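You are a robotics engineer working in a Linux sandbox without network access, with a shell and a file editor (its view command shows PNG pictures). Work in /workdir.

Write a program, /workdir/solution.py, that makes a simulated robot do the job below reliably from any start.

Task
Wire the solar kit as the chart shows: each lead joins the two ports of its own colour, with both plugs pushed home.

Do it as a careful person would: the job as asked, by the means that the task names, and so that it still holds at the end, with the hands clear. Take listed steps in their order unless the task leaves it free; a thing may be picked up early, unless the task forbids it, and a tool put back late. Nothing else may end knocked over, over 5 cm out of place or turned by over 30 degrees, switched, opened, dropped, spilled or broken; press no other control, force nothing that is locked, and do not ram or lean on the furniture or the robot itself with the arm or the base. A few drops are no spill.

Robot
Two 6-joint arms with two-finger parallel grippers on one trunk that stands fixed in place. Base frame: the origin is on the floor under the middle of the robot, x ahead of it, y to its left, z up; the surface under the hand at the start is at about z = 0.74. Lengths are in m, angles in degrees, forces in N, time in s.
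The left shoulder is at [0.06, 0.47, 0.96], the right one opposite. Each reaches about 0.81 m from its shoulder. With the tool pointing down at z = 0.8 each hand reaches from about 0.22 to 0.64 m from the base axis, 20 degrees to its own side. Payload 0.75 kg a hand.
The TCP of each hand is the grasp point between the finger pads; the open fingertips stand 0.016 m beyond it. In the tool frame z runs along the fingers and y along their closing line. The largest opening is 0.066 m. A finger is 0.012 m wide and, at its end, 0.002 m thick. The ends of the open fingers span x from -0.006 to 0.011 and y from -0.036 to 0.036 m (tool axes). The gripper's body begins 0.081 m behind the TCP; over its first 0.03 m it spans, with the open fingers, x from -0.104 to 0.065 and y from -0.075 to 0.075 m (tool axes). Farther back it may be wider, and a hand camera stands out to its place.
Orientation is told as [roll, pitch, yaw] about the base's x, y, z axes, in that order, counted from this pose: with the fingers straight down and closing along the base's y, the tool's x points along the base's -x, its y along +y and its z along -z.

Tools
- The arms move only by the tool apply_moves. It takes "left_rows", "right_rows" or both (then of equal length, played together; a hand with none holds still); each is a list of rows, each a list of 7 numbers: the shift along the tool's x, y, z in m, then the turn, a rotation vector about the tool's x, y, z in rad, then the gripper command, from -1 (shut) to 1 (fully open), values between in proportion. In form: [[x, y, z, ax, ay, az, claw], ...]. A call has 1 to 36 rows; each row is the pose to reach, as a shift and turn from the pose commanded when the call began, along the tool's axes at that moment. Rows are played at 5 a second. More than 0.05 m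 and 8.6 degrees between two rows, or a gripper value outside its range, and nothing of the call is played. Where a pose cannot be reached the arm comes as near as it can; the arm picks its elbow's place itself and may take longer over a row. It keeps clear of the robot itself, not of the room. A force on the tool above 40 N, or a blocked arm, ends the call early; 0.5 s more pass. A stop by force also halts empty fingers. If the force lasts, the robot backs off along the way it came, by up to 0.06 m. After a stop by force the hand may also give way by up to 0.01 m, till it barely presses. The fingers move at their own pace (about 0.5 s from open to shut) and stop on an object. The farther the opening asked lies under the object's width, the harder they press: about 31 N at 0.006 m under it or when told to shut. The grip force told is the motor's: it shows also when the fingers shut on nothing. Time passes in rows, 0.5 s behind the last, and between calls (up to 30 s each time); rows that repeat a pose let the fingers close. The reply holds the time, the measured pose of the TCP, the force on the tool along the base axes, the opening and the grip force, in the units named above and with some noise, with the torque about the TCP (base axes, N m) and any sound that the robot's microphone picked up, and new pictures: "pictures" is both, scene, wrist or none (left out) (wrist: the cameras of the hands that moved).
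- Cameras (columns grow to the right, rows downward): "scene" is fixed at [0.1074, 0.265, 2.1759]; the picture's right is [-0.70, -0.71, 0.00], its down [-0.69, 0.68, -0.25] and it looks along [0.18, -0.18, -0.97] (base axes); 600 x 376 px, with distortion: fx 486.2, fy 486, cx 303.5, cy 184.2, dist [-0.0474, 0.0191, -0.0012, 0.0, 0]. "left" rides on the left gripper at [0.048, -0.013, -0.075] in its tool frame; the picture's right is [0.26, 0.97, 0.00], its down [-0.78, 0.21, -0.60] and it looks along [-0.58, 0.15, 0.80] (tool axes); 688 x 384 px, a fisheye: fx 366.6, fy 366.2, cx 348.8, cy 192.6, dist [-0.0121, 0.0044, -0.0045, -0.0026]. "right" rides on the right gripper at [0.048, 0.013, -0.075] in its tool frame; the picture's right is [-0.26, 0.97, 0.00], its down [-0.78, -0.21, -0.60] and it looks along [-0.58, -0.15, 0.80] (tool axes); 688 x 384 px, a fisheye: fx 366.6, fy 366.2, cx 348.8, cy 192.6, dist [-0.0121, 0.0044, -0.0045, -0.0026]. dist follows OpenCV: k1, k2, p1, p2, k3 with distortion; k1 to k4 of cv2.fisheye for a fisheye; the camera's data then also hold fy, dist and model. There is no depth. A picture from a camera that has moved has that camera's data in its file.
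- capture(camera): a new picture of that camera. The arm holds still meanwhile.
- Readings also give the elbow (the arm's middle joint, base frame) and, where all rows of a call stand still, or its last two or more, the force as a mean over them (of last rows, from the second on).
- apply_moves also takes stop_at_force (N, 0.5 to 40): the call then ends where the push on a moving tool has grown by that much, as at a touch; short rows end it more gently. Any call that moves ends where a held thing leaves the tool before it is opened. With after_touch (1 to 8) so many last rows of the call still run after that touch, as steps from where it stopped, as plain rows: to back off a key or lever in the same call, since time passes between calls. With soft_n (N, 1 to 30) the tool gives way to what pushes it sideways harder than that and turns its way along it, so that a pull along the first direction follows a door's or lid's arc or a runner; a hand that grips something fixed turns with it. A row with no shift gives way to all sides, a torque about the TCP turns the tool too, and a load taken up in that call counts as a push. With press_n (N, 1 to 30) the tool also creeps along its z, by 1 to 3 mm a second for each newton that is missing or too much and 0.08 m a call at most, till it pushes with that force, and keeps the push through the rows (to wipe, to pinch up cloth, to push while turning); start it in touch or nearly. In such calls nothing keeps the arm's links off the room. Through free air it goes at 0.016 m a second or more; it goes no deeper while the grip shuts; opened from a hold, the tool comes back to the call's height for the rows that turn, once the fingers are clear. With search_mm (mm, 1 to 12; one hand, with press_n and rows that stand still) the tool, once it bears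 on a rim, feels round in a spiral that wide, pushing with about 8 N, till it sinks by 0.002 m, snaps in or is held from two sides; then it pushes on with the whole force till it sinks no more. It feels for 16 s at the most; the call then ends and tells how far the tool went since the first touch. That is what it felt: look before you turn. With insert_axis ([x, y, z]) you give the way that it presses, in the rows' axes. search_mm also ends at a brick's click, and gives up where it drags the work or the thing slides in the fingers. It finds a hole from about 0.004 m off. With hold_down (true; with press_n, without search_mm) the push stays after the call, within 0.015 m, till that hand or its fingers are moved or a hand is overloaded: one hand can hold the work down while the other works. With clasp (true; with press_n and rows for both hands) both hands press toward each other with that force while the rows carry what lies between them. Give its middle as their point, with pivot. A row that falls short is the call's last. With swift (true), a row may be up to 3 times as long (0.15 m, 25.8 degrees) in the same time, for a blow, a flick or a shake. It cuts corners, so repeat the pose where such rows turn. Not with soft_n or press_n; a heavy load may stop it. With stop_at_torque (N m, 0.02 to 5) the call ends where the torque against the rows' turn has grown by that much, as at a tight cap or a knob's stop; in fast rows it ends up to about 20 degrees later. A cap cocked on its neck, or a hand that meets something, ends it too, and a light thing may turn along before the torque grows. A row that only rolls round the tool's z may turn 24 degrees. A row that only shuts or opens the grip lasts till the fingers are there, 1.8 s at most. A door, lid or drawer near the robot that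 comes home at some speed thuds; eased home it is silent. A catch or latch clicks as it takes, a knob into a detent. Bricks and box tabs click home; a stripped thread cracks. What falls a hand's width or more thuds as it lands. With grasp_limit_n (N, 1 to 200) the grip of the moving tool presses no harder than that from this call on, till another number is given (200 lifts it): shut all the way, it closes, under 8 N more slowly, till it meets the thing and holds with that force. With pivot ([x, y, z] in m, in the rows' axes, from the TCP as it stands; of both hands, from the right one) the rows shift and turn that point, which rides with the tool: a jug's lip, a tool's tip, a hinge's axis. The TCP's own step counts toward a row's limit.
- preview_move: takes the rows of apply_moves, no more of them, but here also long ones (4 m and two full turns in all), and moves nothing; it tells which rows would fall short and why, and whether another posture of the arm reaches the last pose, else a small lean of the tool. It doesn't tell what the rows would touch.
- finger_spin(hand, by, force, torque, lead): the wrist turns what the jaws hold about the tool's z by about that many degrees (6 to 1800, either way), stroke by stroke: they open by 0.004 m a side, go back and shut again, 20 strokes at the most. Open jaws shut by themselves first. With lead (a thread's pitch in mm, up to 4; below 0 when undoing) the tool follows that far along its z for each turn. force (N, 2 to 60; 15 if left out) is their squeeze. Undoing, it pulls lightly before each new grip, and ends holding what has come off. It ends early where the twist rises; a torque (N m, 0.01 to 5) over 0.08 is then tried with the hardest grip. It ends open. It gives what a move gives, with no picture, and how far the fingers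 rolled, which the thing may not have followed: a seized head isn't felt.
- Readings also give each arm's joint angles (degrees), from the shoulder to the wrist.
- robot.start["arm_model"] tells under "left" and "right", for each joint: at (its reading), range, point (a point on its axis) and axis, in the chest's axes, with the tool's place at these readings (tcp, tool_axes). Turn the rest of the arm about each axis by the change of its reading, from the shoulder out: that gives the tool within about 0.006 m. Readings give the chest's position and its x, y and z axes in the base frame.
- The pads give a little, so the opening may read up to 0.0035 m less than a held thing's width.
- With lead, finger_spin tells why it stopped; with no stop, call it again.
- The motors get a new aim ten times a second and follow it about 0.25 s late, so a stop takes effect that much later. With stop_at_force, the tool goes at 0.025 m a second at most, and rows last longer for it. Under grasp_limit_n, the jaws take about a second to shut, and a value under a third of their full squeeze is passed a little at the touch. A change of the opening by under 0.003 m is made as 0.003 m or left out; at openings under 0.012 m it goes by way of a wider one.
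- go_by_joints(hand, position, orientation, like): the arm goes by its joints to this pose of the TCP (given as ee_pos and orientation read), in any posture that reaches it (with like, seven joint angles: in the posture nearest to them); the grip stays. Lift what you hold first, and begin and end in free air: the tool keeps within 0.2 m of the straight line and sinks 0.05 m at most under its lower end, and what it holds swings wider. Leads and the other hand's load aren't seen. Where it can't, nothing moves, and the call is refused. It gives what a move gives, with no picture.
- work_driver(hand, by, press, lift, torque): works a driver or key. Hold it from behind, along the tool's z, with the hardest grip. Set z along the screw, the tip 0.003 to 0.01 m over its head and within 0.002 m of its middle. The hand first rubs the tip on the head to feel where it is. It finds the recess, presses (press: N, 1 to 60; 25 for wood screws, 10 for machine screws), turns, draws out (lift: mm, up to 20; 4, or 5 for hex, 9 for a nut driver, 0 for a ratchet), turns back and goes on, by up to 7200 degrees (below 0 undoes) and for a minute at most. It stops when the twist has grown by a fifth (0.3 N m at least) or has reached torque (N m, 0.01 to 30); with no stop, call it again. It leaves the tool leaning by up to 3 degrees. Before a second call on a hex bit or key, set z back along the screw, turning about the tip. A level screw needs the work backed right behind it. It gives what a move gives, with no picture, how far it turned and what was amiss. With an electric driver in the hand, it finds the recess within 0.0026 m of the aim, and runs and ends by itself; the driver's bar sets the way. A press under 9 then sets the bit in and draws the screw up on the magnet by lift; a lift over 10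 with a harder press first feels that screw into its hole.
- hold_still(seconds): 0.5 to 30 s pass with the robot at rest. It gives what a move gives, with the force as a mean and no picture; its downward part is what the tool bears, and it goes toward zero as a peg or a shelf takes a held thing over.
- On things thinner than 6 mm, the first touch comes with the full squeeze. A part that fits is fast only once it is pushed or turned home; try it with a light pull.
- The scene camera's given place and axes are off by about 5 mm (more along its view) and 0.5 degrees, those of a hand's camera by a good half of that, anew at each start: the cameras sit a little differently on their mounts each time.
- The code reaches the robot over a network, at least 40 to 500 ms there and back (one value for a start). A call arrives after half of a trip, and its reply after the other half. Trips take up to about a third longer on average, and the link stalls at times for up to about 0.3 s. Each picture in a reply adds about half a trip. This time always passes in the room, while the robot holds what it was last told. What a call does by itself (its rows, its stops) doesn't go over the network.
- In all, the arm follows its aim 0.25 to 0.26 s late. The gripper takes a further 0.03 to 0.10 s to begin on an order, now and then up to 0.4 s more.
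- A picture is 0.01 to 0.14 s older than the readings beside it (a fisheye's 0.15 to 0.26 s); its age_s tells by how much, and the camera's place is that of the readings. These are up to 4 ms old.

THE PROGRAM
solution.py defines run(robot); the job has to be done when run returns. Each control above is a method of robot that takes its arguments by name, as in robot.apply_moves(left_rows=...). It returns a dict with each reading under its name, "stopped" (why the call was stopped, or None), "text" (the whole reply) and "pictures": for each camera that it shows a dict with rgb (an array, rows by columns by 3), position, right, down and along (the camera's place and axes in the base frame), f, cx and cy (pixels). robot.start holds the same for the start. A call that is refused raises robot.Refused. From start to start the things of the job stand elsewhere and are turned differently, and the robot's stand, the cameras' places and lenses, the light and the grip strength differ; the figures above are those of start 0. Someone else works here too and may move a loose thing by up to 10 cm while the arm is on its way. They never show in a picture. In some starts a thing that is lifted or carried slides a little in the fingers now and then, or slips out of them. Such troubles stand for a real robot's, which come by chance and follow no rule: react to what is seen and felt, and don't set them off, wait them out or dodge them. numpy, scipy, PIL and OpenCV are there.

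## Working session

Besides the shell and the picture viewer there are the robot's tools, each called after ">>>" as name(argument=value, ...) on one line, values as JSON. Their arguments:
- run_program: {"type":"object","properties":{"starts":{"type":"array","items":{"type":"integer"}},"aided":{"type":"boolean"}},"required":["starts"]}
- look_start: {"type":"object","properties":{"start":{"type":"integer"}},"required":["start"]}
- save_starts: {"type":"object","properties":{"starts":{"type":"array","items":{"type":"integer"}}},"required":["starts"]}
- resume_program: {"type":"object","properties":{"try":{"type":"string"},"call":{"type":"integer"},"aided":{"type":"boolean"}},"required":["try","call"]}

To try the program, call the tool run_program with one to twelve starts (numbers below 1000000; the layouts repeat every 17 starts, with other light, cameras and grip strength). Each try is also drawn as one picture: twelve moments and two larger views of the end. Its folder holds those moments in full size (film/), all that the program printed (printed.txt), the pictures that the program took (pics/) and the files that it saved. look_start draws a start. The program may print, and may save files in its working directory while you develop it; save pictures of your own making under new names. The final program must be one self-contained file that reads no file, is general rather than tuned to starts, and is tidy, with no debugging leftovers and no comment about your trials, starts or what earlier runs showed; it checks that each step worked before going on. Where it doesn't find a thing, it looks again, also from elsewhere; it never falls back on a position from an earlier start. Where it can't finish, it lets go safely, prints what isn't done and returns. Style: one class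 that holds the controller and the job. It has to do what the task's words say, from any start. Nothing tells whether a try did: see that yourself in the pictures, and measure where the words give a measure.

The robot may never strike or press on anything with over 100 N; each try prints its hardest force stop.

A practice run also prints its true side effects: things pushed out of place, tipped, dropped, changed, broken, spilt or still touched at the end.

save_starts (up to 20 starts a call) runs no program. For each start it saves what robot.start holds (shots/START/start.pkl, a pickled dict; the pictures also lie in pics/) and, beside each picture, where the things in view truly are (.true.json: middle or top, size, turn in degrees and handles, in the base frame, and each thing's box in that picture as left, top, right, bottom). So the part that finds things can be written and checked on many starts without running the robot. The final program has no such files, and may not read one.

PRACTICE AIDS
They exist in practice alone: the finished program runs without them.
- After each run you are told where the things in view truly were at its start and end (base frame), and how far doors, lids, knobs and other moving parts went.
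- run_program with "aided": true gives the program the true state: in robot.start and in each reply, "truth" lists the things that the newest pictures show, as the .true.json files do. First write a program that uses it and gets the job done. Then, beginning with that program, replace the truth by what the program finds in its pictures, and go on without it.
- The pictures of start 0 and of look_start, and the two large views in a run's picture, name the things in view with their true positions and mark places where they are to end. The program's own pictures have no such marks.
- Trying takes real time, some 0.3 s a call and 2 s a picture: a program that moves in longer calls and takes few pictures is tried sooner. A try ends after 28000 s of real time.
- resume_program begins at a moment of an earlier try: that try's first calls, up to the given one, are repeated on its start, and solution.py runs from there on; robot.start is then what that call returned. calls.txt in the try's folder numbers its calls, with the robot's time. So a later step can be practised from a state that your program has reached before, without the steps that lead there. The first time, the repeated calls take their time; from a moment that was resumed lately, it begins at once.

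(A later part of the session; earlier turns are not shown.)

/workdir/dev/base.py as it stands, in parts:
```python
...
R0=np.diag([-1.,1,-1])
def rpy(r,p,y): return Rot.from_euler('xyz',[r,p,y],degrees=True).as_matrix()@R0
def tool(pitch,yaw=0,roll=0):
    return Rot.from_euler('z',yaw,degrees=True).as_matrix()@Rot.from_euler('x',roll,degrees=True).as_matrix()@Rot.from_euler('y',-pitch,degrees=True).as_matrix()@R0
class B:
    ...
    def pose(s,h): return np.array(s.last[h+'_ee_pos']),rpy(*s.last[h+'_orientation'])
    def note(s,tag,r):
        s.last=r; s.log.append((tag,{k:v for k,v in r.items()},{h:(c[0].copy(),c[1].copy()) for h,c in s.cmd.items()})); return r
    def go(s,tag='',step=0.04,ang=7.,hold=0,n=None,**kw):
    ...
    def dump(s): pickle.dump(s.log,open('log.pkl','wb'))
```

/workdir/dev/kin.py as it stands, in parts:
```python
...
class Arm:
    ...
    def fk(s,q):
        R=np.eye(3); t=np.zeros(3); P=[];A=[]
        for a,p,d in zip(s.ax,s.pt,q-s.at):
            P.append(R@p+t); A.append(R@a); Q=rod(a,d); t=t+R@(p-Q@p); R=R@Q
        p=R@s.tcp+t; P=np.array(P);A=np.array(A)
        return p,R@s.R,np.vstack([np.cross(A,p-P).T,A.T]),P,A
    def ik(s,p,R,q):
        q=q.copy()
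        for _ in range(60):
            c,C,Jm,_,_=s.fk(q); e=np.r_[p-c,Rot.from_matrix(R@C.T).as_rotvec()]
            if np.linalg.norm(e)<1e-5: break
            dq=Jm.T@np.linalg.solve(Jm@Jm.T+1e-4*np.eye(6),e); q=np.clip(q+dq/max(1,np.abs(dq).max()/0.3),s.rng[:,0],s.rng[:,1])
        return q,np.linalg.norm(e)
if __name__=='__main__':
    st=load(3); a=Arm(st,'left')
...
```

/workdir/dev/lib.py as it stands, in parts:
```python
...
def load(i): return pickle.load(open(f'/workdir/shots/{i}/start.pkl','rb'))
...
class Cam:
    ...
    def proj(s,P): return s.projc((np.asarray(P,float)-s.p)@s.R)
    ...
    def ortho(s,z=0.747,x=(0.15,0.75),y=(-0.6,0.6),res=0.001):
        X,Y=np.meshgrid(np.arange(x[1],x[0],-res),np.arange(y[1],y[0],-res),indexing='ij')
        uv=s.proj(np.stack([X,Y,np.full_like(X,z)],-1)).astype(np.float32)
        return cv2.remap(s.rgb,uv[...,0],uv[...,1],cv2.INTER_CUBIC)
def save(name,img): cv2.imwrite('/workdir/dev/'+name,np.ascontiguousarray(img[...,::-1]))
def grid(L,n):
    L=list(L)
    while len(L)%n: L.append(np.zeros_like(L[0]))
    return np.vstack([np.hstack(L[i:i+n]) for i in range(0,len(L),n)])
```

```bash
cd /workdir/dev && cat > errfit.py <<'E'
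from lib import *
from kin import *
import sys
from scipy.optimize import least_squares
run=sys.argv[1]; V,P=pickle.load(open(f'ba_{run}.pkl','rb')); st=load(int(run.split('start')[1]))
A={h:Arm(st,h) for h in ('left','right')}
for v in V:
    q=np.radians(v['q'])[J]; p,R,Jm,Pj,Aj=A[v['h']].fk(q); v['qq']=q; v['f']=(p,R)
    # link masses: upper arm, forearm, wrist, gripper
    cm=[(1,(Pj[1]+Pj[2])/2,0.8),(2,(Pj[2]+Pj[3])/2,0.32),(3,(Pj[3]+Pj[4])/2,0.41),(4,Pj[4]+0.05*R[:,2],0.12),(5,p-0.11*R[:,2]-0.01*R[:,0],0.6)]
    v['tau']=np.array([sum(np.cross(c-Pj[j],[0,0,-9.81*m])@Aj[j] for k,c,m in cm if k>=j) for j in range(6)])
def model(v,x,mode):
    dq=x[:6].copy()
    if mode>=1: dq+=x[12:18]*v['tau']
    if mode>=2: dq+=x[18:24]*np.tanh(v['tau']/0.03)
    if mode>=3: dq+=x[24:30]*v['qq']
    p,R,*_=A[v['h']].fk(v['qq']+dq); p0,R0=v['f']; E=R@R0.T
    c=p+E@(v['cam'].p-p0)+R@x[6:9]; C=Rot.from_rotvec(R@x[9:12]).as_matrix()@E@v['cam'].R
    return c,C
def res(x,mode):
    G=Rot.from_rotvec(x[60:63]).as_matrix(); o=np.array([0.5,0,0.78]); r=[]
    for v in V:
        c,C=model(v,x[:30] if v['h']=='left' else x[30:60],mode)
        r.append(np.r_[(G@(v['C']-o)*(1+x[66])+o+x[63:66]-c)*1000,np.degrees(Rot.from_matrix(G@v['R']@C.T).as_rotvec())*4])
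    s=np.array([0.05]*6+[0.003]*3+[0.005]*3+[0.02]*6+[0.02]*6+[0.02]*6)
    return np.r_[np.ravel(r),x[:30]/s*.5,x[30:60]/s*.5]
np.set_printoptions(linewidth=200,suppress=True)
for mode in (0,1,2,3):
    s=least_squares(res,np.zeros(67),args=(mode,),loss='soft_l1',f_scale=1,x_scale=0.01,max_nfev=15); r=s.fun[:6*len(V)].reshape(-1,6); x=s.x
    print('mode',mode,'med',np.round(np.median(abs(r),0)*[1,1,1,.25,.25,.25],2),'rms',np.round(r.std(0)*[1,1,1,.25,.25,.25],2),'gauge',np.round(np.degrees(x[60:63]),2),np.round(x[63:67]*1000,1))
    for y in (x[:30],x[30:60]): print('  off',np.round(np.degrees(y[:6]),2),'cam',np.round(y[6:9]*1000,1),np.round(np.degrees(y[9:12]),2),'\n     comp',np.round(np.degrees(y[12:18]),2),'lash',np.round(np.degrees(y[18:24]),2),'gain',np.round(y[24:30]*100,2))
    if mode==2:
        G=Rot.from_rotvec(x[60:63]).as_matrix(); o=np.array([0.5,0,0.78]); print((P[[0,6,13]]-o)@G.T*(1+x[66])+o+x[63:66])
        for v,e in zip(V,r):
            if abs(e).max()>1.5: print(v['h'][0],np.round(v['tau'],2),np.round(e*[1,1,1,.25,.25,.25],2))
E
time python3 errfit.py 003_start3
```

```text
mode 0 med [0.22 0.22 0.3  0.04 0.04 0.05] rms [0.94 1.8  1.26 0.21 0.38 0.31] gauge [ 0.12 -1.49 -0.78] [ 14.1 -19.3  15.7  60.3]
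  off [ 1.11 -0.49  0.44 -0.5  -2.19  0.2 ] cam [ 2.7  0.4 -4.6] [-0.27 -0.11 -0.02] 
     comp [ 0. -0. -0.  0.  0. -0.] lash [ 0. -0.  0. -0.  0. -0.] gain [ 0. -0. -0.  0. -0. -0.]
  off [-0.94 -0.4   0.03  1.06  2.64  1.32] cam [-2.5 -1.  -1.2] [-0.26  0.11  0.12] 
     comp [-0.  0.  0. -0. -0. -0.] lash [-0. -0. -0. -0.  0. -0.] gain [-0.  0. -0. -0. -0.  0.]
mode 1 med [0.22 0.25 0.29 0.04 0.04 0.05] rms [0.91 1.8  1.24 0.22 0.38 0.31] gauge [ 0.16 -1.51 -0.79] [ 14.2 -19.   15.4  60.3]
  off [ 1.07 -0.45  0.19 -0.52 -2.19  0.16] cam [ 2.9  0.4 -4.7] [-0.3  -0.09 -0.02] 
     comp [-0.   -0.    0.08 -0.16 -0.26 -0.38] lash [-0. -0.  0. -0.  0.  0.] gain [-0. -0. -0.  0.  0.  0.]
  off [-0.95 -0.16 -0.1   1.01  2.6   1.24] cam [-2.4 -0.8 -1.2] [-0.31  0.06  0.22] 
     comp [ 0.   -0.03  0.03  0.26 -0.03 -0.04] lash [ 0. -0. -0.  0.  0.  0.] gain [-0.  0.  0. -0. -0.  0.]
mode 2 med [0.23 0.24 0.3  0.04 0.04 0.05] rms [0.91 1.8  1.23 0.22 0.38 0.31] gauge [ 0.16 -1.54 -0.79] [ 14.2 -19.1  15.5  60. ]
  off [ 1.08 -0.36  0.11 -0.54 -2.2   0.25] cam [ 2.8  0.4 -4.6] [-0.27 -0.11 -0.02] 
     comp [-0.   -0.01  0.1  -0.7  -0.64 -0.03] lash [ 0.   -0.06  0.02  0.08  0.11 -0.2 ] gain [ 0. -0.  0. -0.  0.  0.]
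  off [-0.96 -0.15 -0.09  0.6   2.61  1.45] cam [-2.3 -1.  -1.2] [-0.31  0.04  0.02] 
     comp [ 0.   -0.03  0.03  0.23  0.07  0.01] lash [-0.   -0.02 -0.01  0.42 -0.03 -0.02] gain [ 0.  0.  0. -0.  0.  0.]
[[ 0.5376528   0.37971839  0.78454176]
 [ 0.53293876 -0.00504226  0.7841336 ]
 [ 0.52692013 -0.41569897  0.78460322]]
l [0.   4.62 2.41 0.1  0.12 0.  ] [ 3.05 -1.28  1.83  0.39  0.98  0.45]
l [ 0.    4.37  2.01  0.12 -0.12 -0.  ] [ 3.56 -1.81  6.53  1.    2.3   0.48]
l [ 0.    3.94  2.44 -0.01  0.08  0.01] [ 0.23  2.6   0.74 -0.36  0.04 -0.56]
r [ 0.    6.34  2.89  0.28 -0.05 -0.  ] [-4.4  11.6   0.25 -0.19 -0.81 -0.33]
l [ 0.    2.77  2.7  -0.06  0.15  0.01] [ 2.24  8.03  0.78 -1.25  1.44  2.06]
r [ 0.    4.55  1.32  0.11 -0.47  0.01] [ 0.53 -0.26 -0.16 -0.09  0.13 -0.89]
l [ 0.    3.99  2.76 -0.01 -0.04  0.01] [ 0.15 -0.14  0.18  0.3  -0.28 -0.38]
r [ 0.    7.07  2.75  0.35 -0.21  0.  ] [-1.66  1.03  6.6   0.14 -0.03 -0.01]
mode 3 med [0.19 0.25 0.26 0.04 0.04 0.06] rms [0.87 1.8  1.23 0.22 0.37 0.32] gauge [ 0.16 -1.53 -0.73] [ 13.7 -18.3  15.2  60.3]
  off [ 0.87 -0.17  0.52 -0.6  -2.23  0.25] cam [ 2.7  0.  -4.6] [-0.23 -0.18 -0.01] 
     comp [-0.   -0.1   0.11 -0.23 -0.64 -0.01] lash [ 0.   -0.03  0.08  0.08  0.12 -0.17] gain [ 0.47  0.8  -0.19  0.26  0.13  0.22]
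  off [-0.79  0.06 -0.3   0.68  2.52  1.39] cam [-2.5 -1.  -1.2] [-0.32  0.01  0.02] 
     comp [-0.   -0.08  0.07  0.2   0.09  0.01] lash [ 0.    0.01 -0.05  0.37 -0.   -0.07] gain [-0.13  0.45  0.1  -0.01  0.22  0.07]
real	0m43.171s
user	0m48.464s
sys	0m0.072s
```

```bash
cd /workdir/dev && python3 -c "
from lib import *
from base import rpy
V,P=pickle.load(open('ba_003_start3.pkl','rb'))
import json
T=[t for t in json.load(open('../shots/3/pics/000_scene.true.json'))['things'] if 'plug' in t['name']]
C=[]
for i,v in enumerate(V):
    for t in T:
        uv=v['cam'].proj(t['centre']); d=np.linalg.norm(v['cam'].p-t['centre'])
        if 90<uv[0]<598 and 60<uv[1]<324 and (np.array(t['centre'])-v['cam'].p)@v['cam'].R[:,2]>0: C.append((d,i,uv,t['name']))
C.sort(key=lambda x:x[0]); L=[]
for d,i,uv,n in C[:12]:
    c=cv2.getRectSubPix(V[i]['cam'].rgb,(150,150),tuple(map(float,uv)))[::-1,::-1]; L.append(cv2.resize(c,None,fx=2.4,fy=2.4,interpolation=cv2.INTER_CUBIC)); print(round(d,3),i,n)
save('o.png',grid(L,4))
for i in range(6):
    s=load(i)
    for h in ('left','right'):
        c=Cam(s['pictures'][h]); R=rpy(*s[h+'_orientation']); print(i,h,np.round(R.T@(c.p-s[h+'_ee_pos']),4),np.round(R.T@c.R[:,2],3),c.K[0,0],c.K[0,2],c.K[1,2],c.d)
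"
```

```text
0.187 4 yellow plug
0.193 4 green plug
0.2 20 green plug
0.204 31 red plug
0.207 4 green plug
0.213 20 green plug
0.216 50 yellow plug
0.218 31 red plug
0.218 23 red plug
0.224 44 green plug
0.227 50 green plug
0.232 50 green plug
0 left [ 0.0488 -0.0135 -0.0744] [-0.579  0.152  0.801] 366.6 348.8 192.6 [-0.0121  0.0044 -0.0045 -0.0026]
0 right [ 0.0484  0.0127 -0.0748] [-0.578 -0.152  0.801] 366.6 348.8 192.6 [-0.0121  0.0044 -0.0045 -0.0026]
1 left [ 0.0474 -0.0121 -0.0745] [-0.577  0.151  0.803] 366.6 348.8 192.6 [-0.0121  0.0044 -0.0045 -0.0026]
1 right [ 0.0476  0.0127 -0.0746] [-0.575 -0.154  0.803] 366.6 348.8 192.6 [-0.0121  0.0044 -0.0045 -0.0026]
2 left [ 0.0487 -0.0136 -0.0748] [-0.576  0.153  0.803] 366.6 348.8 192.6 [-0.0121  0.0044 -0.0045 -0.0026]
2 right [ 0.0484  0.0127 -0.0747] [-0.576 -0.152  0.803] 366.6 348.8 192.6 [-0.0121  0.0044 -0.0045 -0.0026]
3 left [ 0.0486 -0.0116 -0.0745] [-0.577  0.153  0.803] 366.6 348.8 192.6 [-0.0121  0.0044 -0.0045 -0.0026]
3 right [ 0.0479  0.0131 -0.0746] [-0.577 -0.152  0.802] 366.6 348.8 192.6 [-0.0121  0.0044 -0.0045 -0.0026]
4 left [ 0.0492 -0.0122 -0.0745] [-0.578  0.154  0.802] 366.6 348.8 192.6 [-0.0121  0.0044 -0.0045 -0.0026]
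4 right [ 0.0484  0.0126 -0.0746] [-0.577 -0.153  0.802] 366.6 348.8 192.6 [-0.0121  0.0044 -0.0045 -0.0026]
5 left [ 0.0475 -0.0124 -0.0743] [-0.576  0.152  0.803] 366.6 348.8 192.6 [-0.0121  0.0044 -0.0045 -0.0026]
5 right [ 0.0468  0.0123 -0.0734] [-0.576 -0.153  0.803] 366.6 348.8 192.6 [-0.0121  0.0044 -0.0045 -0.0026]
```

View /workdir/dev/o.png

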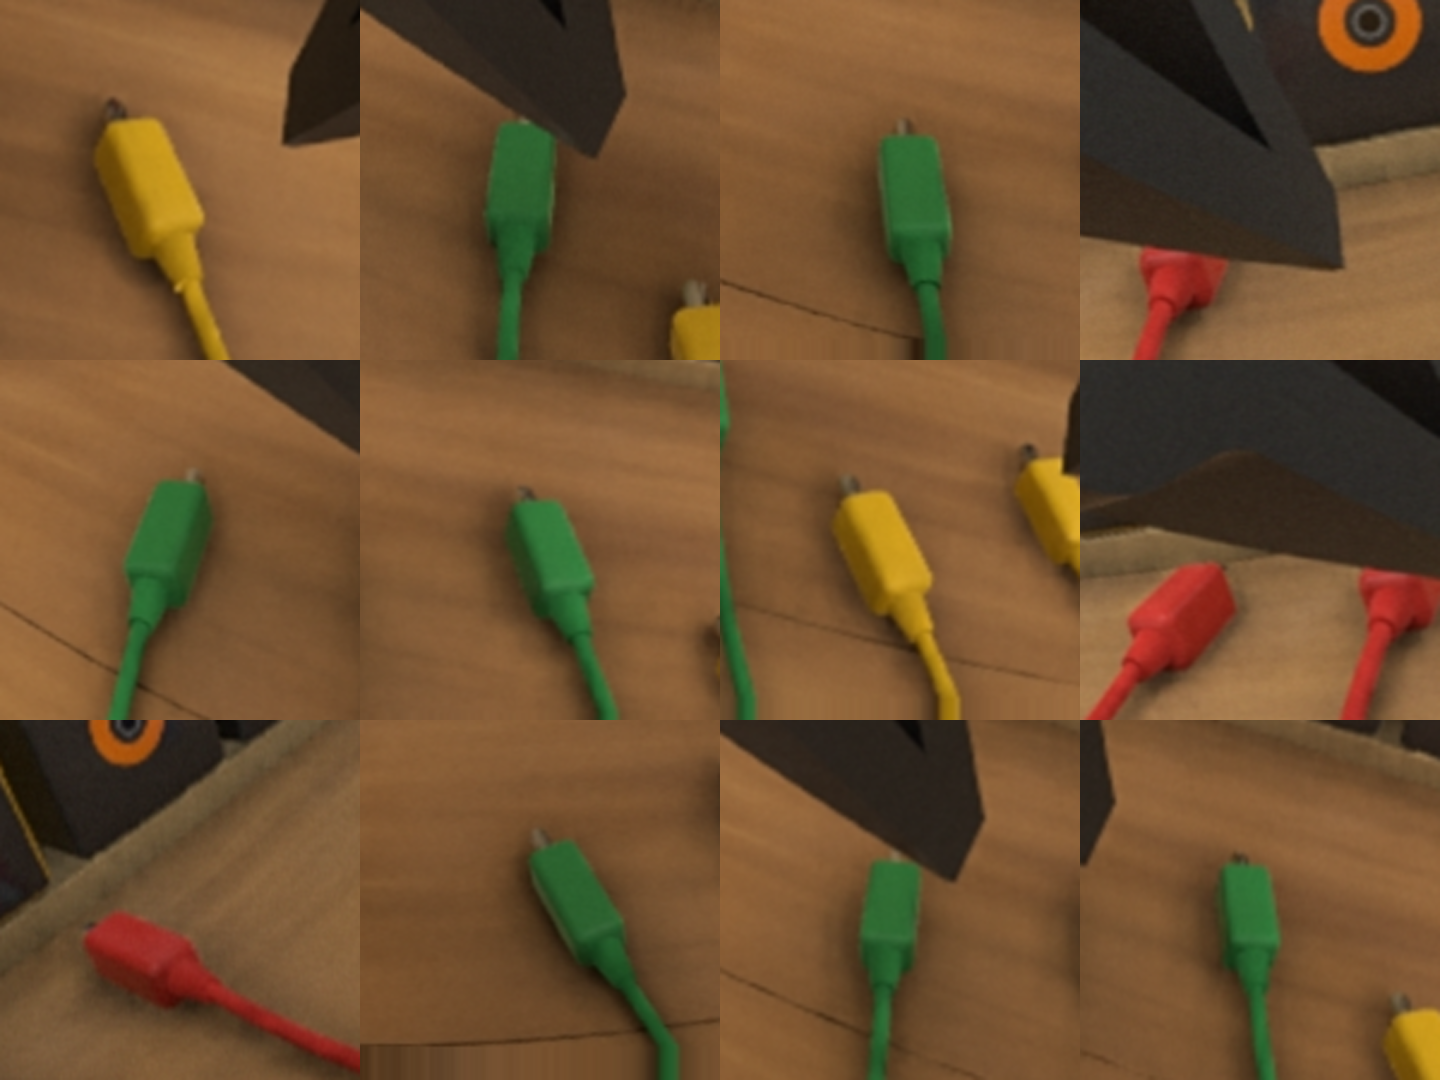

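```bash
cd /workdir/dev && python3 -c "
from lib import *
from base import rpy
L=[]
for h in ('left','right'):
  for i in range(9):
    s=load(i); c=Cam(s['pictures'][h]); R=rpy(*s[h+'_orientation']); p=np.array(s[h+'_ee_pos'])
    for sy in (-1,1):
        nom=Cam(load(0)['pictures'][h]); s0=load(0); uv0=nom.proj(np.array(s0[h+'_ee_pos'])+rpy(*s0[h+'_orientation'])@[0,sy*0.033,0.016]); o=np.round(uv0).astype(int)-[30,25]
        im=cv2.resize(c.rgb[o[1]:o[1]+60,o[0]:o[0]+60],None,fx=2.5,fy=2.5,interpolation=cv2.INTER_CUBIC); im=(255*(im/255.)**0.6).astype(np.uint8)
        for x in (-0.006,0,0.006):
            uv=(c.proj(p+R@[x,sy*0.033,0.016])-o+0.5)*2.5; cv2.circle(im,tuple(np.round(uv).astype(int)),2,(255,0,0),-1)
        L.append(im)
L=L[0:18:2]+L[1:18:2]+L[18::2]+L[19::2]
save('o.png',grid(L,9))
"
```

```text
(no output)
```

View /workdir/dev/o.png

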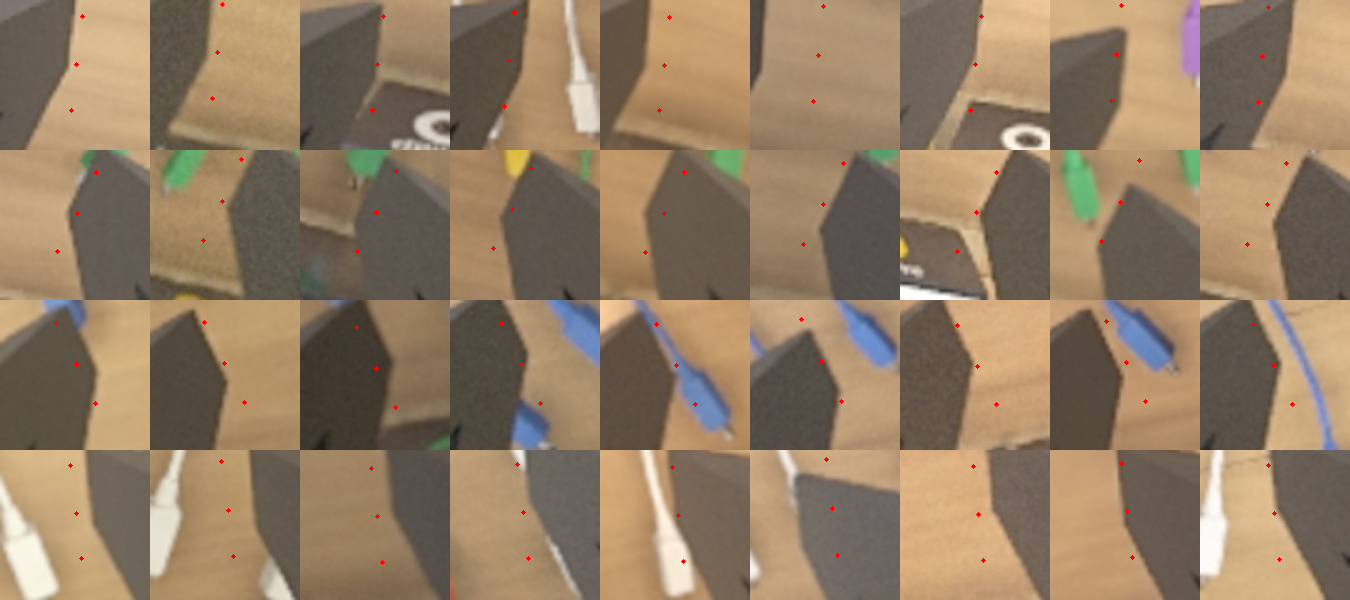

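```bash
cd /workdir/dev && cat > fric.py <<'E'
from lib import *
from kin import *
np.set_printoptions(linewidth=200,suppress=True)
st=load(3); A={h:Arm(st,h) for h in ('left','right')}
for run,n in (('002_start3',9),('003_start3',7)):
    L=pickle.load(open(f'../runs/{run}/log.pkl','rb'))[:n]
    for h in ('left','right'):
        q0=np.radians(st[h+'_joint angles'])[J]
        for t,r,c in L:
            q=np.radians(r[h+'_joint angles'])[J]; q,_=A[h].ik(np.array(r[h+'_ee_pos']),rpy(*r[h+'_orientation']),q)
            qc,_=A[h].ik(*c[h],q)
            print(h[0],'moved',np.round(np.degrees(q-q0)).astype(int),'cmd-meas',np.round(np.degrees(qc-q),2)); q0=q
E
python3 fric.py
```

```text
l moved [-53 -40  73  -4 -63 -50] cmd-meas [ 0.25 -0.02  0.16 -1.45 -0.69  0.87]
l moved [ 15  41 -13 -68 -24  81] cmd-meas [-0.17  0.25 -0.7   0.55  0.31 -1.1 ]
l moved [ 18   8 -14  16  13  -2] cmd-meas [ 0.23  0.1  -0.2  -0.54  0.62  0.56]
l moved [ 12  12 -22  11  14  -4] cmd-meas [-0.15  0.5  -0.4  -0.43  0.09  0.34]
l moved [  6  13 -24   7  12  -5] cmd-meas [-0.1   0.19 -0.24 -0.14  0.18  0.15]
l moved [-4  9 -8  0 -2 -2] cmd-meas [-0.13  0.25 -0.37 -0.19 -0.46 -0.2 ]
l moved [-16 -34  54 -19 -23  11] cmd-meas [-0.22 -0.8   0.06 -0.3   0.07 -0.  ]
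l moved [ -1   9  -1 -42   0  41] cmd-meas [-0.13  0.66 -0.63 -0.47  0.72  0.06]
l moved [ -31  -59   27   96   10 -120] cmd-meas [-0.05  0.05 -0.21 -0.9   0.16  0.42]
r moved [-47 -53  75  -4 -53 -44] cmd-meas [ 0.73  0.2  -0.45 -1.78  0.42  1.56]
r moved [  8  39 -11 -69 -27  76] cmd-meas [-0.02  0.61 -0.51 -3.71  0.44  3.09]
r moved [ 20   7 -11  11  13   4] cmd-meas [ 0.04  0.47 -0.58 -0.59  0.79  0.13]
r moved [ 10   7 -12   9   9  -2] cmd-meas [-0.07  0.3  -0.32 -0.39  0.44 -0.06]
r moved [-13  -7  14 -12 -11   3] cmd-meas [ 0.01 -1.05  0.04  0.5   0.57 -1.01]
r moved [ -3  11  -7 -14  -3  12] cmd-meas [-0.3  -0.16  0.2  -0.94  0.35  0.34]
r moved [ 28  13 -39  38  32 -21] cmd-meas [ 0.04  0.5  -0.64  0.15  0.42 -0.29]
r moved [ -1   8  -2 -18  -5  15] cmd-meas [ 0.12  0.22 -0.22 -0.41  0.21  0.17]
r moved [-49 -78  69  54  -8 -87] cmd-meas [ 0.01 -0.65 -0.2  -1.29  1.19  0.59]
l moved [-33 -20  59 -13 -58 -24] cmd-meas [ 0.24 -0.19  0.22 -0.78 -0.04  0.35]
l moved [ 21  21 -15 -17   3  28] cmd-meas [ 0.05  0.45 -0.72 -0.25  0.54 -0.19]
l moved [-19  -1  11  28 -22 -36] cmd-meas [ 0.06 -0.86  0.39 -1.18  0.05  1.04]
l moved [ -9   2   0 -23   5  34] cmd-meas [-0.29  0.41 -0.49 -1.58  0.45  0.77]
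l moved [  6   2   8 -47  -6  45] cmd-meas [ 0.03  0.31  0.34 -1.01  0.52  0.57]
l moved [ 25  18 -51  53  28 -31] cmd-meas [-0.18  0.34 -0.3  -0.09 -0.06 -0.34]
l moved [ -43  -27   54   96  -42 -151] cmd-meas [-0.36 -0.72  0.04 -1.77 -0.19  1.24]
r moved [-26 -32  61 -13 -46 -17] cmd-meas [-0.04 -0.47  0.48 -0.93 -0.31  0.47]
r moved [ 13  28 -20   2  -4   2] cmd-meas [-0.14  0.73 -0.69 -0.46  0.19  0.04]
r moved [ 7 -1  1 -7 -8 27] cmd-meas [-0.07 -0.97  0.44 -0.24 -0.42  0.  ]
r moved [  8   0   6 -38  -5  37] cmd-meas [ 0.36  0.14  0.37 -0.37  0.28  0.35]
r moved [  4  12 -27  26  20 -22] cmd-meas [ 0.04  0.49 -0.93  0.27  0.4  -0.39]
r moved [-32 -34  56 -39 -37  -2] cmd-meas [-0.34 -0.58  0.4  -0.73  0.15 -0.11]
r moved [ 28  33 -50  20  45  23] cmd-meas [ 0.34  0.58 -0.53 -0.08  0.74  0.21]
```

```bash
cd /workdir && (cat dev/base.py; sed -n '/^J=/,/^if __name__/p' dev/kin.py | head -n -1) > dev/base2.py; cat dev/base2.py > solution.py; cat >> solution.py <<'E'
def run(robot):
    b=B(robot); np.set_printoptions(linewidth=200,suppress=True)
    A={h:Arm(robot.start,h) for h in ('left','right')}
    import io,contextlib
    P={'left':np.array([0.49,0.08,0.82]),'right':np.array([0.49,-0.33,0.82])}
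    for h in ('right','left'):
        r=b.note('j',robot.go_by_joints(hand=h,position=list(map(float,P[h])),orientation=[0,-32,0])); b.cmd[h]=(P[h],tool(32))
    print(r['text'])
    q0={h:A[h].ik(*b.cmd[h],np.radians(b.last[h+'_joint angles'])[J])[0] for h in A}
    out=[]
    for d in [0,0.3,0.6,0.9,1.2,1.5,1.8,1.8,1.5,1.2,0.9,0.6,0.3,0,-0.3,-0.6,-0.9,-0.9,-0.9,1.5,-1.5]:
        with contextlib.redirect_stdout(io.StringIO()):
            r=b.go('s',**{h:A[h].fk(q0[h]+np.radians(d))[:2] for h in A})
        s='%5.1f %4.1f'%(r['t'],d)
        for h in A:
            q,_=A[h].ik(*b.pose(h),q0[h]); Jm=A[h].fk(q)[2]
            s+=' | u '+' '.join('%5.2f'%x for x in d-np.degrees(q-q0[h]))+' tau '+' '.join('%4.1f'%x for x in Jm.T@np.r_[r[h+'_force'],r[h+'_moment']])
        out.append(s)
    b.go('top',left=([0.40,0.22,0.85],tool(-25)),right=([0.42,-0.25,0.85],tool(-25)),step=0.03,ang=5,hold=3,pictures='wrist')
    b.go('top',left=([0.42,0.30,0.79],tool(0)),right=([0.44,-0.10,0.79],tool(0)),step=0.03,ang=5,hold=3,pictures='wrist')
    print('\n'.join(out))
    b.dump()
E
```

```text
(no output)
```

>>> run_program(starts=[3])

```text
start 3: the program ran to its end; ended at 34 s after 25 calls; force stops 1, the hardest at 48 N; side effects: none; picture: runs/004_start3/film.png
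truly, at the start (base frame, m): yellow lead middle [0.313, 0.209, 0.744]; yellow plug middle [0.406, 0.295, 0.747], turned -60.0 degrees; yellow plug middle [0.437, 0.245, 0.747], turned -65.0 degrees; red lead middle [0.364, -0.097, 0.744]; red plug middle [0.485, -0.073, 0.747], turned -94.0 degrees; red plug middle [0.492, -0.128, 0.747], turned -91.0 degrees; white lead middle [0.351, -0.022, 0.744]; white plug middle [0.461, 0.045, 0.747], turned -71.0 degrees; white plug middle [0.479, -0.012, 0.747], turned -72.0 degrees; orange lead middle [0.345, -0.382, 0.744]; orange plug middle [0.473, -0.388, 0.747], turned -107.0 degrees; orange plug middle [0.455, -0.445, 0.747], turned -107.0 degrees; green lead middle [0.311, 0.336, 0.743]; green plug middle [0.417, 0.407, 0.747], turned -70.0 degrees; green plug middle [0.438, 0.351, 0.747], turned -70.0 degrees; blue lead middle [0.35, -0.31, 0.744]
truly, at the end (base frame, m): yellow lead middle [0.313, 0.209, 0.744]; yellow plug middle [0.406, 0.295, 0.747], turned -60.0 degrees; yellow plug middle [0.437, 0.245, 0.747], turned -65.0 degrees; red lead middle [0.364, -0.097, 0.744]; red plug middle [0.485, -0.073, 0.747], turned -94.0 degrees; red plug middle [0.492, -0.128, 0.747], turned -91.0 degrees; white lead middle [0.351, -0.022, 0.744]; white plug middle [0.461, 0.045, 0.747], turned -71.0 degrees; white plug middle [0.479, -0.012, 0.747], turned -72.0 degrees; orange lead middle [0.345, -0.382, 0.744]; orange plug middle [0.473, -0.388, 0.747], turned -107.0 degrees; orange plug middle [0.455, -0.445, 0.747], turned -107.0 degrees; green lead middle [0.311, 0.336, 0.743]; green plug middle [0.417, 0.407, 0.747], turned -70.0 degrees; blue lead middle [0.35, -0.31, 0.744]; blue plug middle [0.449,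 -0.229, 0.747], turned -63.0 degrees
  0.18 tau  0.3 -2.3 -1.7 -0.4 -0.5 -0.1 | u -0.07 -0.35  0.05  0.05  0.15 -0.10 tau  0.5 -1.2 -0.4 -0.0 -0.4 -0.0
 11.8  1.8 | u  0.04 -0.44 -0.14  0.14  0.17 -0.49 tau  0.3 -1.9 -0.7 -0.2 -0.1 -0.1 | u  0.03 -0.42  0.11 -0.07 -0.01  0.03 tau  0.2 -0.6  0.0 -0.0 -0.2 -0.1
 12.9  1.8 | u  0.02 -0.42 -0.26  0.20  0.25 -0.58 tau -0.5 -0.8  0.4 -0.2  0.4 -0.1 | u  0.02 -0.43  0.07 -0.27 -0.02  0.21 tau  0.1 -0.7 -0.4 -0.1 -0.3 -0.1
 13.9  1.5 | u -0.20 -0.73 -0.55 -0.18 -0.15 -0.40 tau -0.1 -0.1  0.5  0.2  0.6  0.1 | u -0.05 -0.72 -0.29 -0.20 -0.11  0.19 tau  0.1 -0.1  0.0 -0.0  0.3 -0.0
 14.9  1.2 | u -0.15 -1.02 -0.74 -0.41 -0.36 -0.04 tau -0.3  1.3  2.4  0.4  1.4  0.0 | u -0.18 -1.03 -0.48 -0.95 -0.31  0.49 tau -0.4  1.2  1.8  0.1  0.8 -0.0
 16.1  0.9 | u -0.13 -1.30 -0.80 -0.34 -0.21  0.10 tau -0.0  1.4  1.2  0.3  0.5  0.0 | u -0.01 -1.28 -0.64 -0.92 -0.13  0.86 tau  0.1  1.9  1.6  0.2  0.3  0.1
 17.1  0.6 | u -0.10 -1.62 -0.85 -0.38 -0.15  0.16 tau  0.1  2.9  1.7  0.2  0.4 -0.1 | u -0.32 -1.60 -0.43 -0.42 -0.55  0.22 tau  0.2  2.3  1.5  0.2  0.2  0.0
 18.1  0.3 | u -0.06 -1.95 -0.61 -0.48 -0.28  0.02 tau -0.1  2.7  0.7  0.3 -0.2  0.1 | u -0.34 -1.74 -0.51 -0.24 -0.44  0.22 tau -0.2  2.4  1.1  0.2  0.2  0.1
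 19.2  0.0 | u  0.06 -1.98 -0.91 -0.56  0.13  0.18 tau  0.2  2.7 -0.1  0.2 -0.8  0.1 | u -0.02 -1.66 -0.53 -1.35 -0.37  1.44 tau  0.3  3.3  2.1  0.1  0.3 -0.1
 20.3 -0.3 | u -0.02 -2.13 -0.87 -0.46 -0.04  0.22 tau  0.0  3.8  1.5  0.5 -0.1  0.1 | u -0.08 -1.64 -0.60 -1.01 -0.29  1.10 tau -0.0  2.3  1.4  0.3  0.4  0.1
 21.4 -0.6 | u -0.07 -2.08 -0.86 -0.51 -0.29  0.37 tau  0.2  3.3  1.3  0.5 -0.1  0.1 | u -0.18 -1.73 -0.61 -0.21 -0.44 -0.17 tau  0.2  2.6  1.3  0.2  0.2  0.1
 22.5 -0.9 | u -0.19 -2.22 -0.55 -0.55 -0.54 -0.01 tau  0.2  3.3  1.1  0.4 -0.3  0.1 | u -0.25 -1.60 -0.42 -1.18 -0.39  0.98 tau  0.1  2.4  0.4  0.1 -0.0  0.1
 23.5 -0.9 | u -0.19 -2.15 -0.61 -0.46 -0.41 -0.07 tau  0.0  3.1  1.3  0.4 -0.1  0.1 | u -0.18 -1.49 -0.50 -0.48 -0.13  0.45 tau  0.4  1.6 -0.3  0.1 -0.3  0.1
 24.6 -0.9 | u -0.12 -2.13 -0.58 -0.55 -0.32  0.07 tau  0.4  2.8  0.8  0.4 -0.4  0.1 | u -0.18 -1.47 -0.44 -0.69 -0.17  0.67 tau  0.6  1.5 -0.3  0.1 -0.3  0.1
 25.8  1.5 | u -0.05 -0.24 -0.13 -0.11  0.32  0.19 tau  0.1 -1.5 -0.9 -0.3 -0.3 -0.1 | u  0.16 -0.24  0.10  0.33  0.43  0.04 tau -0.1 -1.6 -1.5 -0.3 -0.5 -0.1
 27.1 -1.5 | u  0.20 -2.28 -0.35 -0.91 -0.30  0.67 tau -0.1  3.6  1.2  0.4 -0.1  0.1 | u -0.12 -1.61 -0.82 -0.34 -0.37  0.50 tau  0.0  2.7  1.5  0.1  0.4 -0.0
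```

```bash
cd /workdir; grep -v '^left_\|^right_' runs/004_start3/printed.txt | cut -c1-260 | head -20; python3 - <<'E'
import pickle
L=pickle.load(open('runs/004_start3/log.pkl','rb'))
for i,(t,r,c) in enumerate(L):
    extra=[l for l in r['text'].split('\n') if not l.startswith(('left_','right_','t:','chest','left joints','right joints'))]
    if extra: print(i,extra,r['stopped'])
E
```

```text
t: 4.4
chest position: [0.0, 0.0, 0.9599]
chest axes: [[1.0, 0.0, 0.0], [0.0, 1.0, 0.0], [0.0, 0.0, 1.0]]
top left t 31.2 pos [0.3994 0.2193 0.8465] err [-0.6 -0.7 -3.5] rot [0.4 0.  0. ] F [0.2, -0.6, 3.7] open 0.0661 0.1 q [30.7, 36.6, 0.0, 80.8, 12.3, 84.8, 27.2] None
top right t 31.2 pos [ 0.4175 -0.253   0.8452] err [-2.5 -3.  -4.8] rot [-0.3  0.4  0.2] F [-12.4, -5.9, 0.5] open 0.0661 0.0 q [26.2, 37.0, 0.0, 80.5, 10.6, 85.9, 23.0] None
top left t 33.4 pos [0.4058 0.2694 0.8039] err [-14.2 -30.6  13.9] rot [ 0.8 11.4 -0.1] F [-8.3, 3.7, 2.5] open 0.0661 0.1 q [27.8, 30.3, 0.0, 98.8, 5.2, 61.5, 24.7] stopped in row 6 (right hand): the force on the tool passed its limit at 48 N (the readings ar
top right t 33.4 pos [ 0.4529 -0.1846  0.8012] err [ 12.9 -84.6  11.2] rot [ -2.8   8.8 -21.3] F [-0.7, -2.6, 1.5] open 0.0661 0.0 q [34.3, 43.1, 0.0, 74.8, 4.5, 70.4, 53.8] stopped in row 6 (right hand): the force on the tool passed its limit at 48 N (the rea
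  5.5  0.0 | u -0.10 -0.38 -0.28 -0.18 -0.22 -0.30 tau -0.5 -1.4 -0.2 -0.1  0.6  0.1 | u -0.10 -1.72  0.17 -0.62 -0.35  0.29 tau  0.5  1.5 -2.1 -0.0 -0.9  0.1
  6.5  0.3 | u  0.10 -0.51 -0.03 -0.05 -0.20  0.01 tau -0.0 -1.2  0.2 -0.1  0.3 -0.1 | u  0.11 -1.43  0.00  0.44  0.04 -0.50 tau  0.3  0.6 -2.6 -0.1 -1.2  0.1
  7.5  0.6 | u  0.10 -0.38 -0.06  0.26  0.13 -0.07 tau -0.5 -2.4 -1.5 -0.5 -0.2 -0.1 | u  0.05 -1.12 -0.16  0.52  0.25 -0.48 tau -0.0  0.6 -2.4 -0.1 -1.0  0.1
  8.6  0.9 | u  0.17 -0.36 -0.03  0.01  0.11  0.31 tau -0.2 -2.1 -1.3 -0.4 -0.3 -0.1 | u  0.06 -0.79 -0.24  0.59  0.46 -0.54 tau -0.1  0.1 -1.8 -0.1 -0.8  0.0
  9.7  1.2 | u -0.02 -0.55  0.14  0.27 -0.03 -0.37 tau -0.1 -1.1 -0.1 -0.1  0.1  0.0 | u  0.03 -0.51  0.05  0.02 -0.01  0.13 tau -0.3 -0.6 -0.6 -0.2 -0.2 -0.1
 10.7  1.5 | u  0.12 -0.38  0.01 -0.01  0.06  0.18 tau  0.3 -2.3 -1.7 -0.4 -0.5 -0.1 | u -0.07 -0.35  0.05  0.05  0.15 -0.10 tau  0.5 -1.2 -0.4 -0.0 -0.4 -0.0
 11.8  1.8 | u  0.04 -0.44 -0.14  0.14  0.17 -0.49 tau  0.3 -1.9 -0.7 -0.2 -0.1 -0.1 | u  0.03 -0.42  0.11 -0.07 -0.01  0.03 tau  0.2 -0.6  0.0 -0.0 -0.2 -0.1
 12.9  1.8 | u  0.02 -0.42 -0.26  0.20  0.25 -0.58 tau -0.5 -0.8  0.4 -0.2  0.4 -0.1 | u  0.02 -0.43  0.07 -0.27 -0.02  0.21 tau  0.1 -0.7 -0.4 -0.1 -0.3 -0.1
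 13.9  1.5 | u -0.20 -0.73 -0.55 -0.18 -0.15 -0.40 tau -0.1 -0.1  0.5  0.2  0.6  0.1 | u -0.05 -0.72 -0.29 -0.20 -0.11  0.19 tau  0.1 -0.1  0.0 -0.0  0.3 -0.0
 14.9  1.2 | u -0.15 -1.02 -0.74 -0.41 -0.36 -0.04 tau -0.3  1.3  2.4  0.4  1.4  0.0 | u -0.18 -1.03 -0.48 -0.95 -0.31  0.49 tau -0.4  1.2  1.8  0.1  0.8 -0.0
 16.1  0.9 | u -0.13 -1.30 -0.80 -0.34 -0.21  0.10 tau -0.0  1.4  1.2  0.3  0.5  0.0 | u -0.01 -1.28 -0.64 -0.92 -0.13  0.86 tau  0.1  1.9  1.6  0.2  0.3  0.1
 17.1  0.6 | u -0.10 -1.62 -0.85 -0.38 -0.15  0.16 tau  0.1  2.9  1.7  0.2  0.4 -0.1 | u -0.32 -1.60 -0.43 -0.42 -0.55  0.22 tau  0.2  2.3  1.5  0.2  0.2  0.0
 18.1  0.3 | u -0.06 -1.95 -0.61 -0.48 -0.28  0.02 tau -0.1  2.7  0.7  0.3 -0.2  0.1 | u -0.34 -1.74 -0.51 -0.24 -0.44  0.22 tau -0.2  2.4  1.1  0.2  0.2  0.1
24 ['stops so far: 1, the hardest at 48 N', 'stopped in row 6 (right hand): the force on the tool passed its limit at 48 N (the readings are from after the stop); the commanded pose is now the measured one'] stopped in row 6 (right hand): the force on the tool passed its limit at 48 N (the readings are from after the stop); the commanded pose is now the measured one
```

View /workdir/runs/004_start3/film.png

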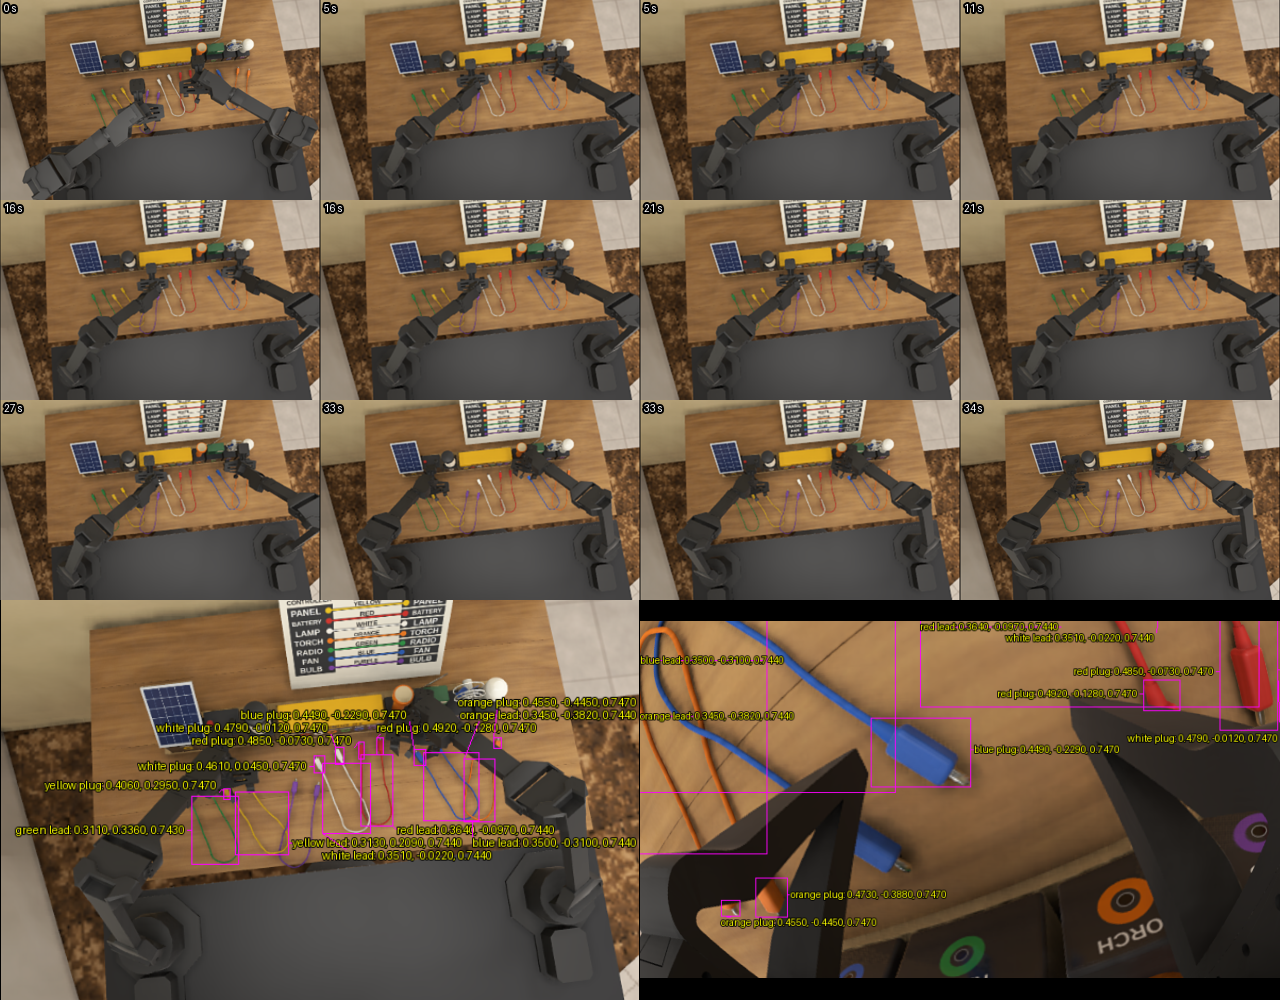

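```bash
cd /workdir/dev && cat > cal3.py <<'E'
from lib import *
from kin import *
X={'left':([1.11,-0.49,0.44,-0.5,-2.19,0.2],[2.7,0.4,-4.6],[-0.27,-0.11,-0.02]),'right':([-0.94,-0.4,0.03,1.06,2.64,1.32],[-2.5,-1,-1.2],[-0.26,0.11,0.12])}
st=load(3); A={h:Arm(st,h) for h in X}
def truecam(r,h):
    c=Cam(r['pictures'][h]); q=np.radians(r[h+'_joint angles'])[J]; p0,R0=A[h].fk(q)[:2]; p,R=A[h].fk(q+np.radians(X[h][0]))[:2]; E=R@R0.T
    c.p=p+E@(c.p-p0)+R@np.array(X[h][1])/1000; c.R=Rot.from_rotvec(R@np.radians(X[h][2])).as_matrix()@E@c.R; return c
if __name__=='__main__':
    L=pickle.load(open('../runs/003_start3/log.pkl','rb')); L2=pickle.load(open('../runs/002_start3/log.pkl','rb'))
    def front(c,x,y0):
        Z,Y=np.meshgrid(np.arange(1.0,0.73,-0.0006),np.arange(y0+0.2,y0-0.2,-0.0006),indexing='ij'); uv=c.proj(np.stack([np.full_like(Z,x),Y,Z],-1)).astype(np.float32)
        o=cv2.remap(c.rgb,uv[...,0],uv[...,1],cv2.INTER_CUBIC)
        for z in np.arange(0.8,1.0,0.05): r=int((1-z)/0.0006); o[r,::4]=(255,0,255); cv2.putText(o,'%.2f'%z,(2,r-2),0,0.5,(255,0,255))
        return o
    O=[front(truecam(L2[i][1],h),0.57,y) for i,h,y in [(1,'left',0.27),(2,'left',0.25),(1,'right',-0.3),(3,'right',-0.27)]]
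    L4=pickle.load(open('../runs/004_start3/log.pkl','rb'))
    save('o.png',grid(O,2))
    a=truecam(L4[-2][1],'left').ortho(0.747,(0.36,0.50),(0.1,0.42),0.00025); b=truecam(L4[-2][1],'right').ortho(0.747,(0.40,0.54),(-0.38,-0.06),0.00025)
    o=np.vstack([a[:560,:1280],b[:560,:1280]]); o[::40,::4]=(255,0,255); o[::4,::40]=(255,0,255)
    save('o2.png',o)
E
python3 cal3.py
```

```text
(no output)
```

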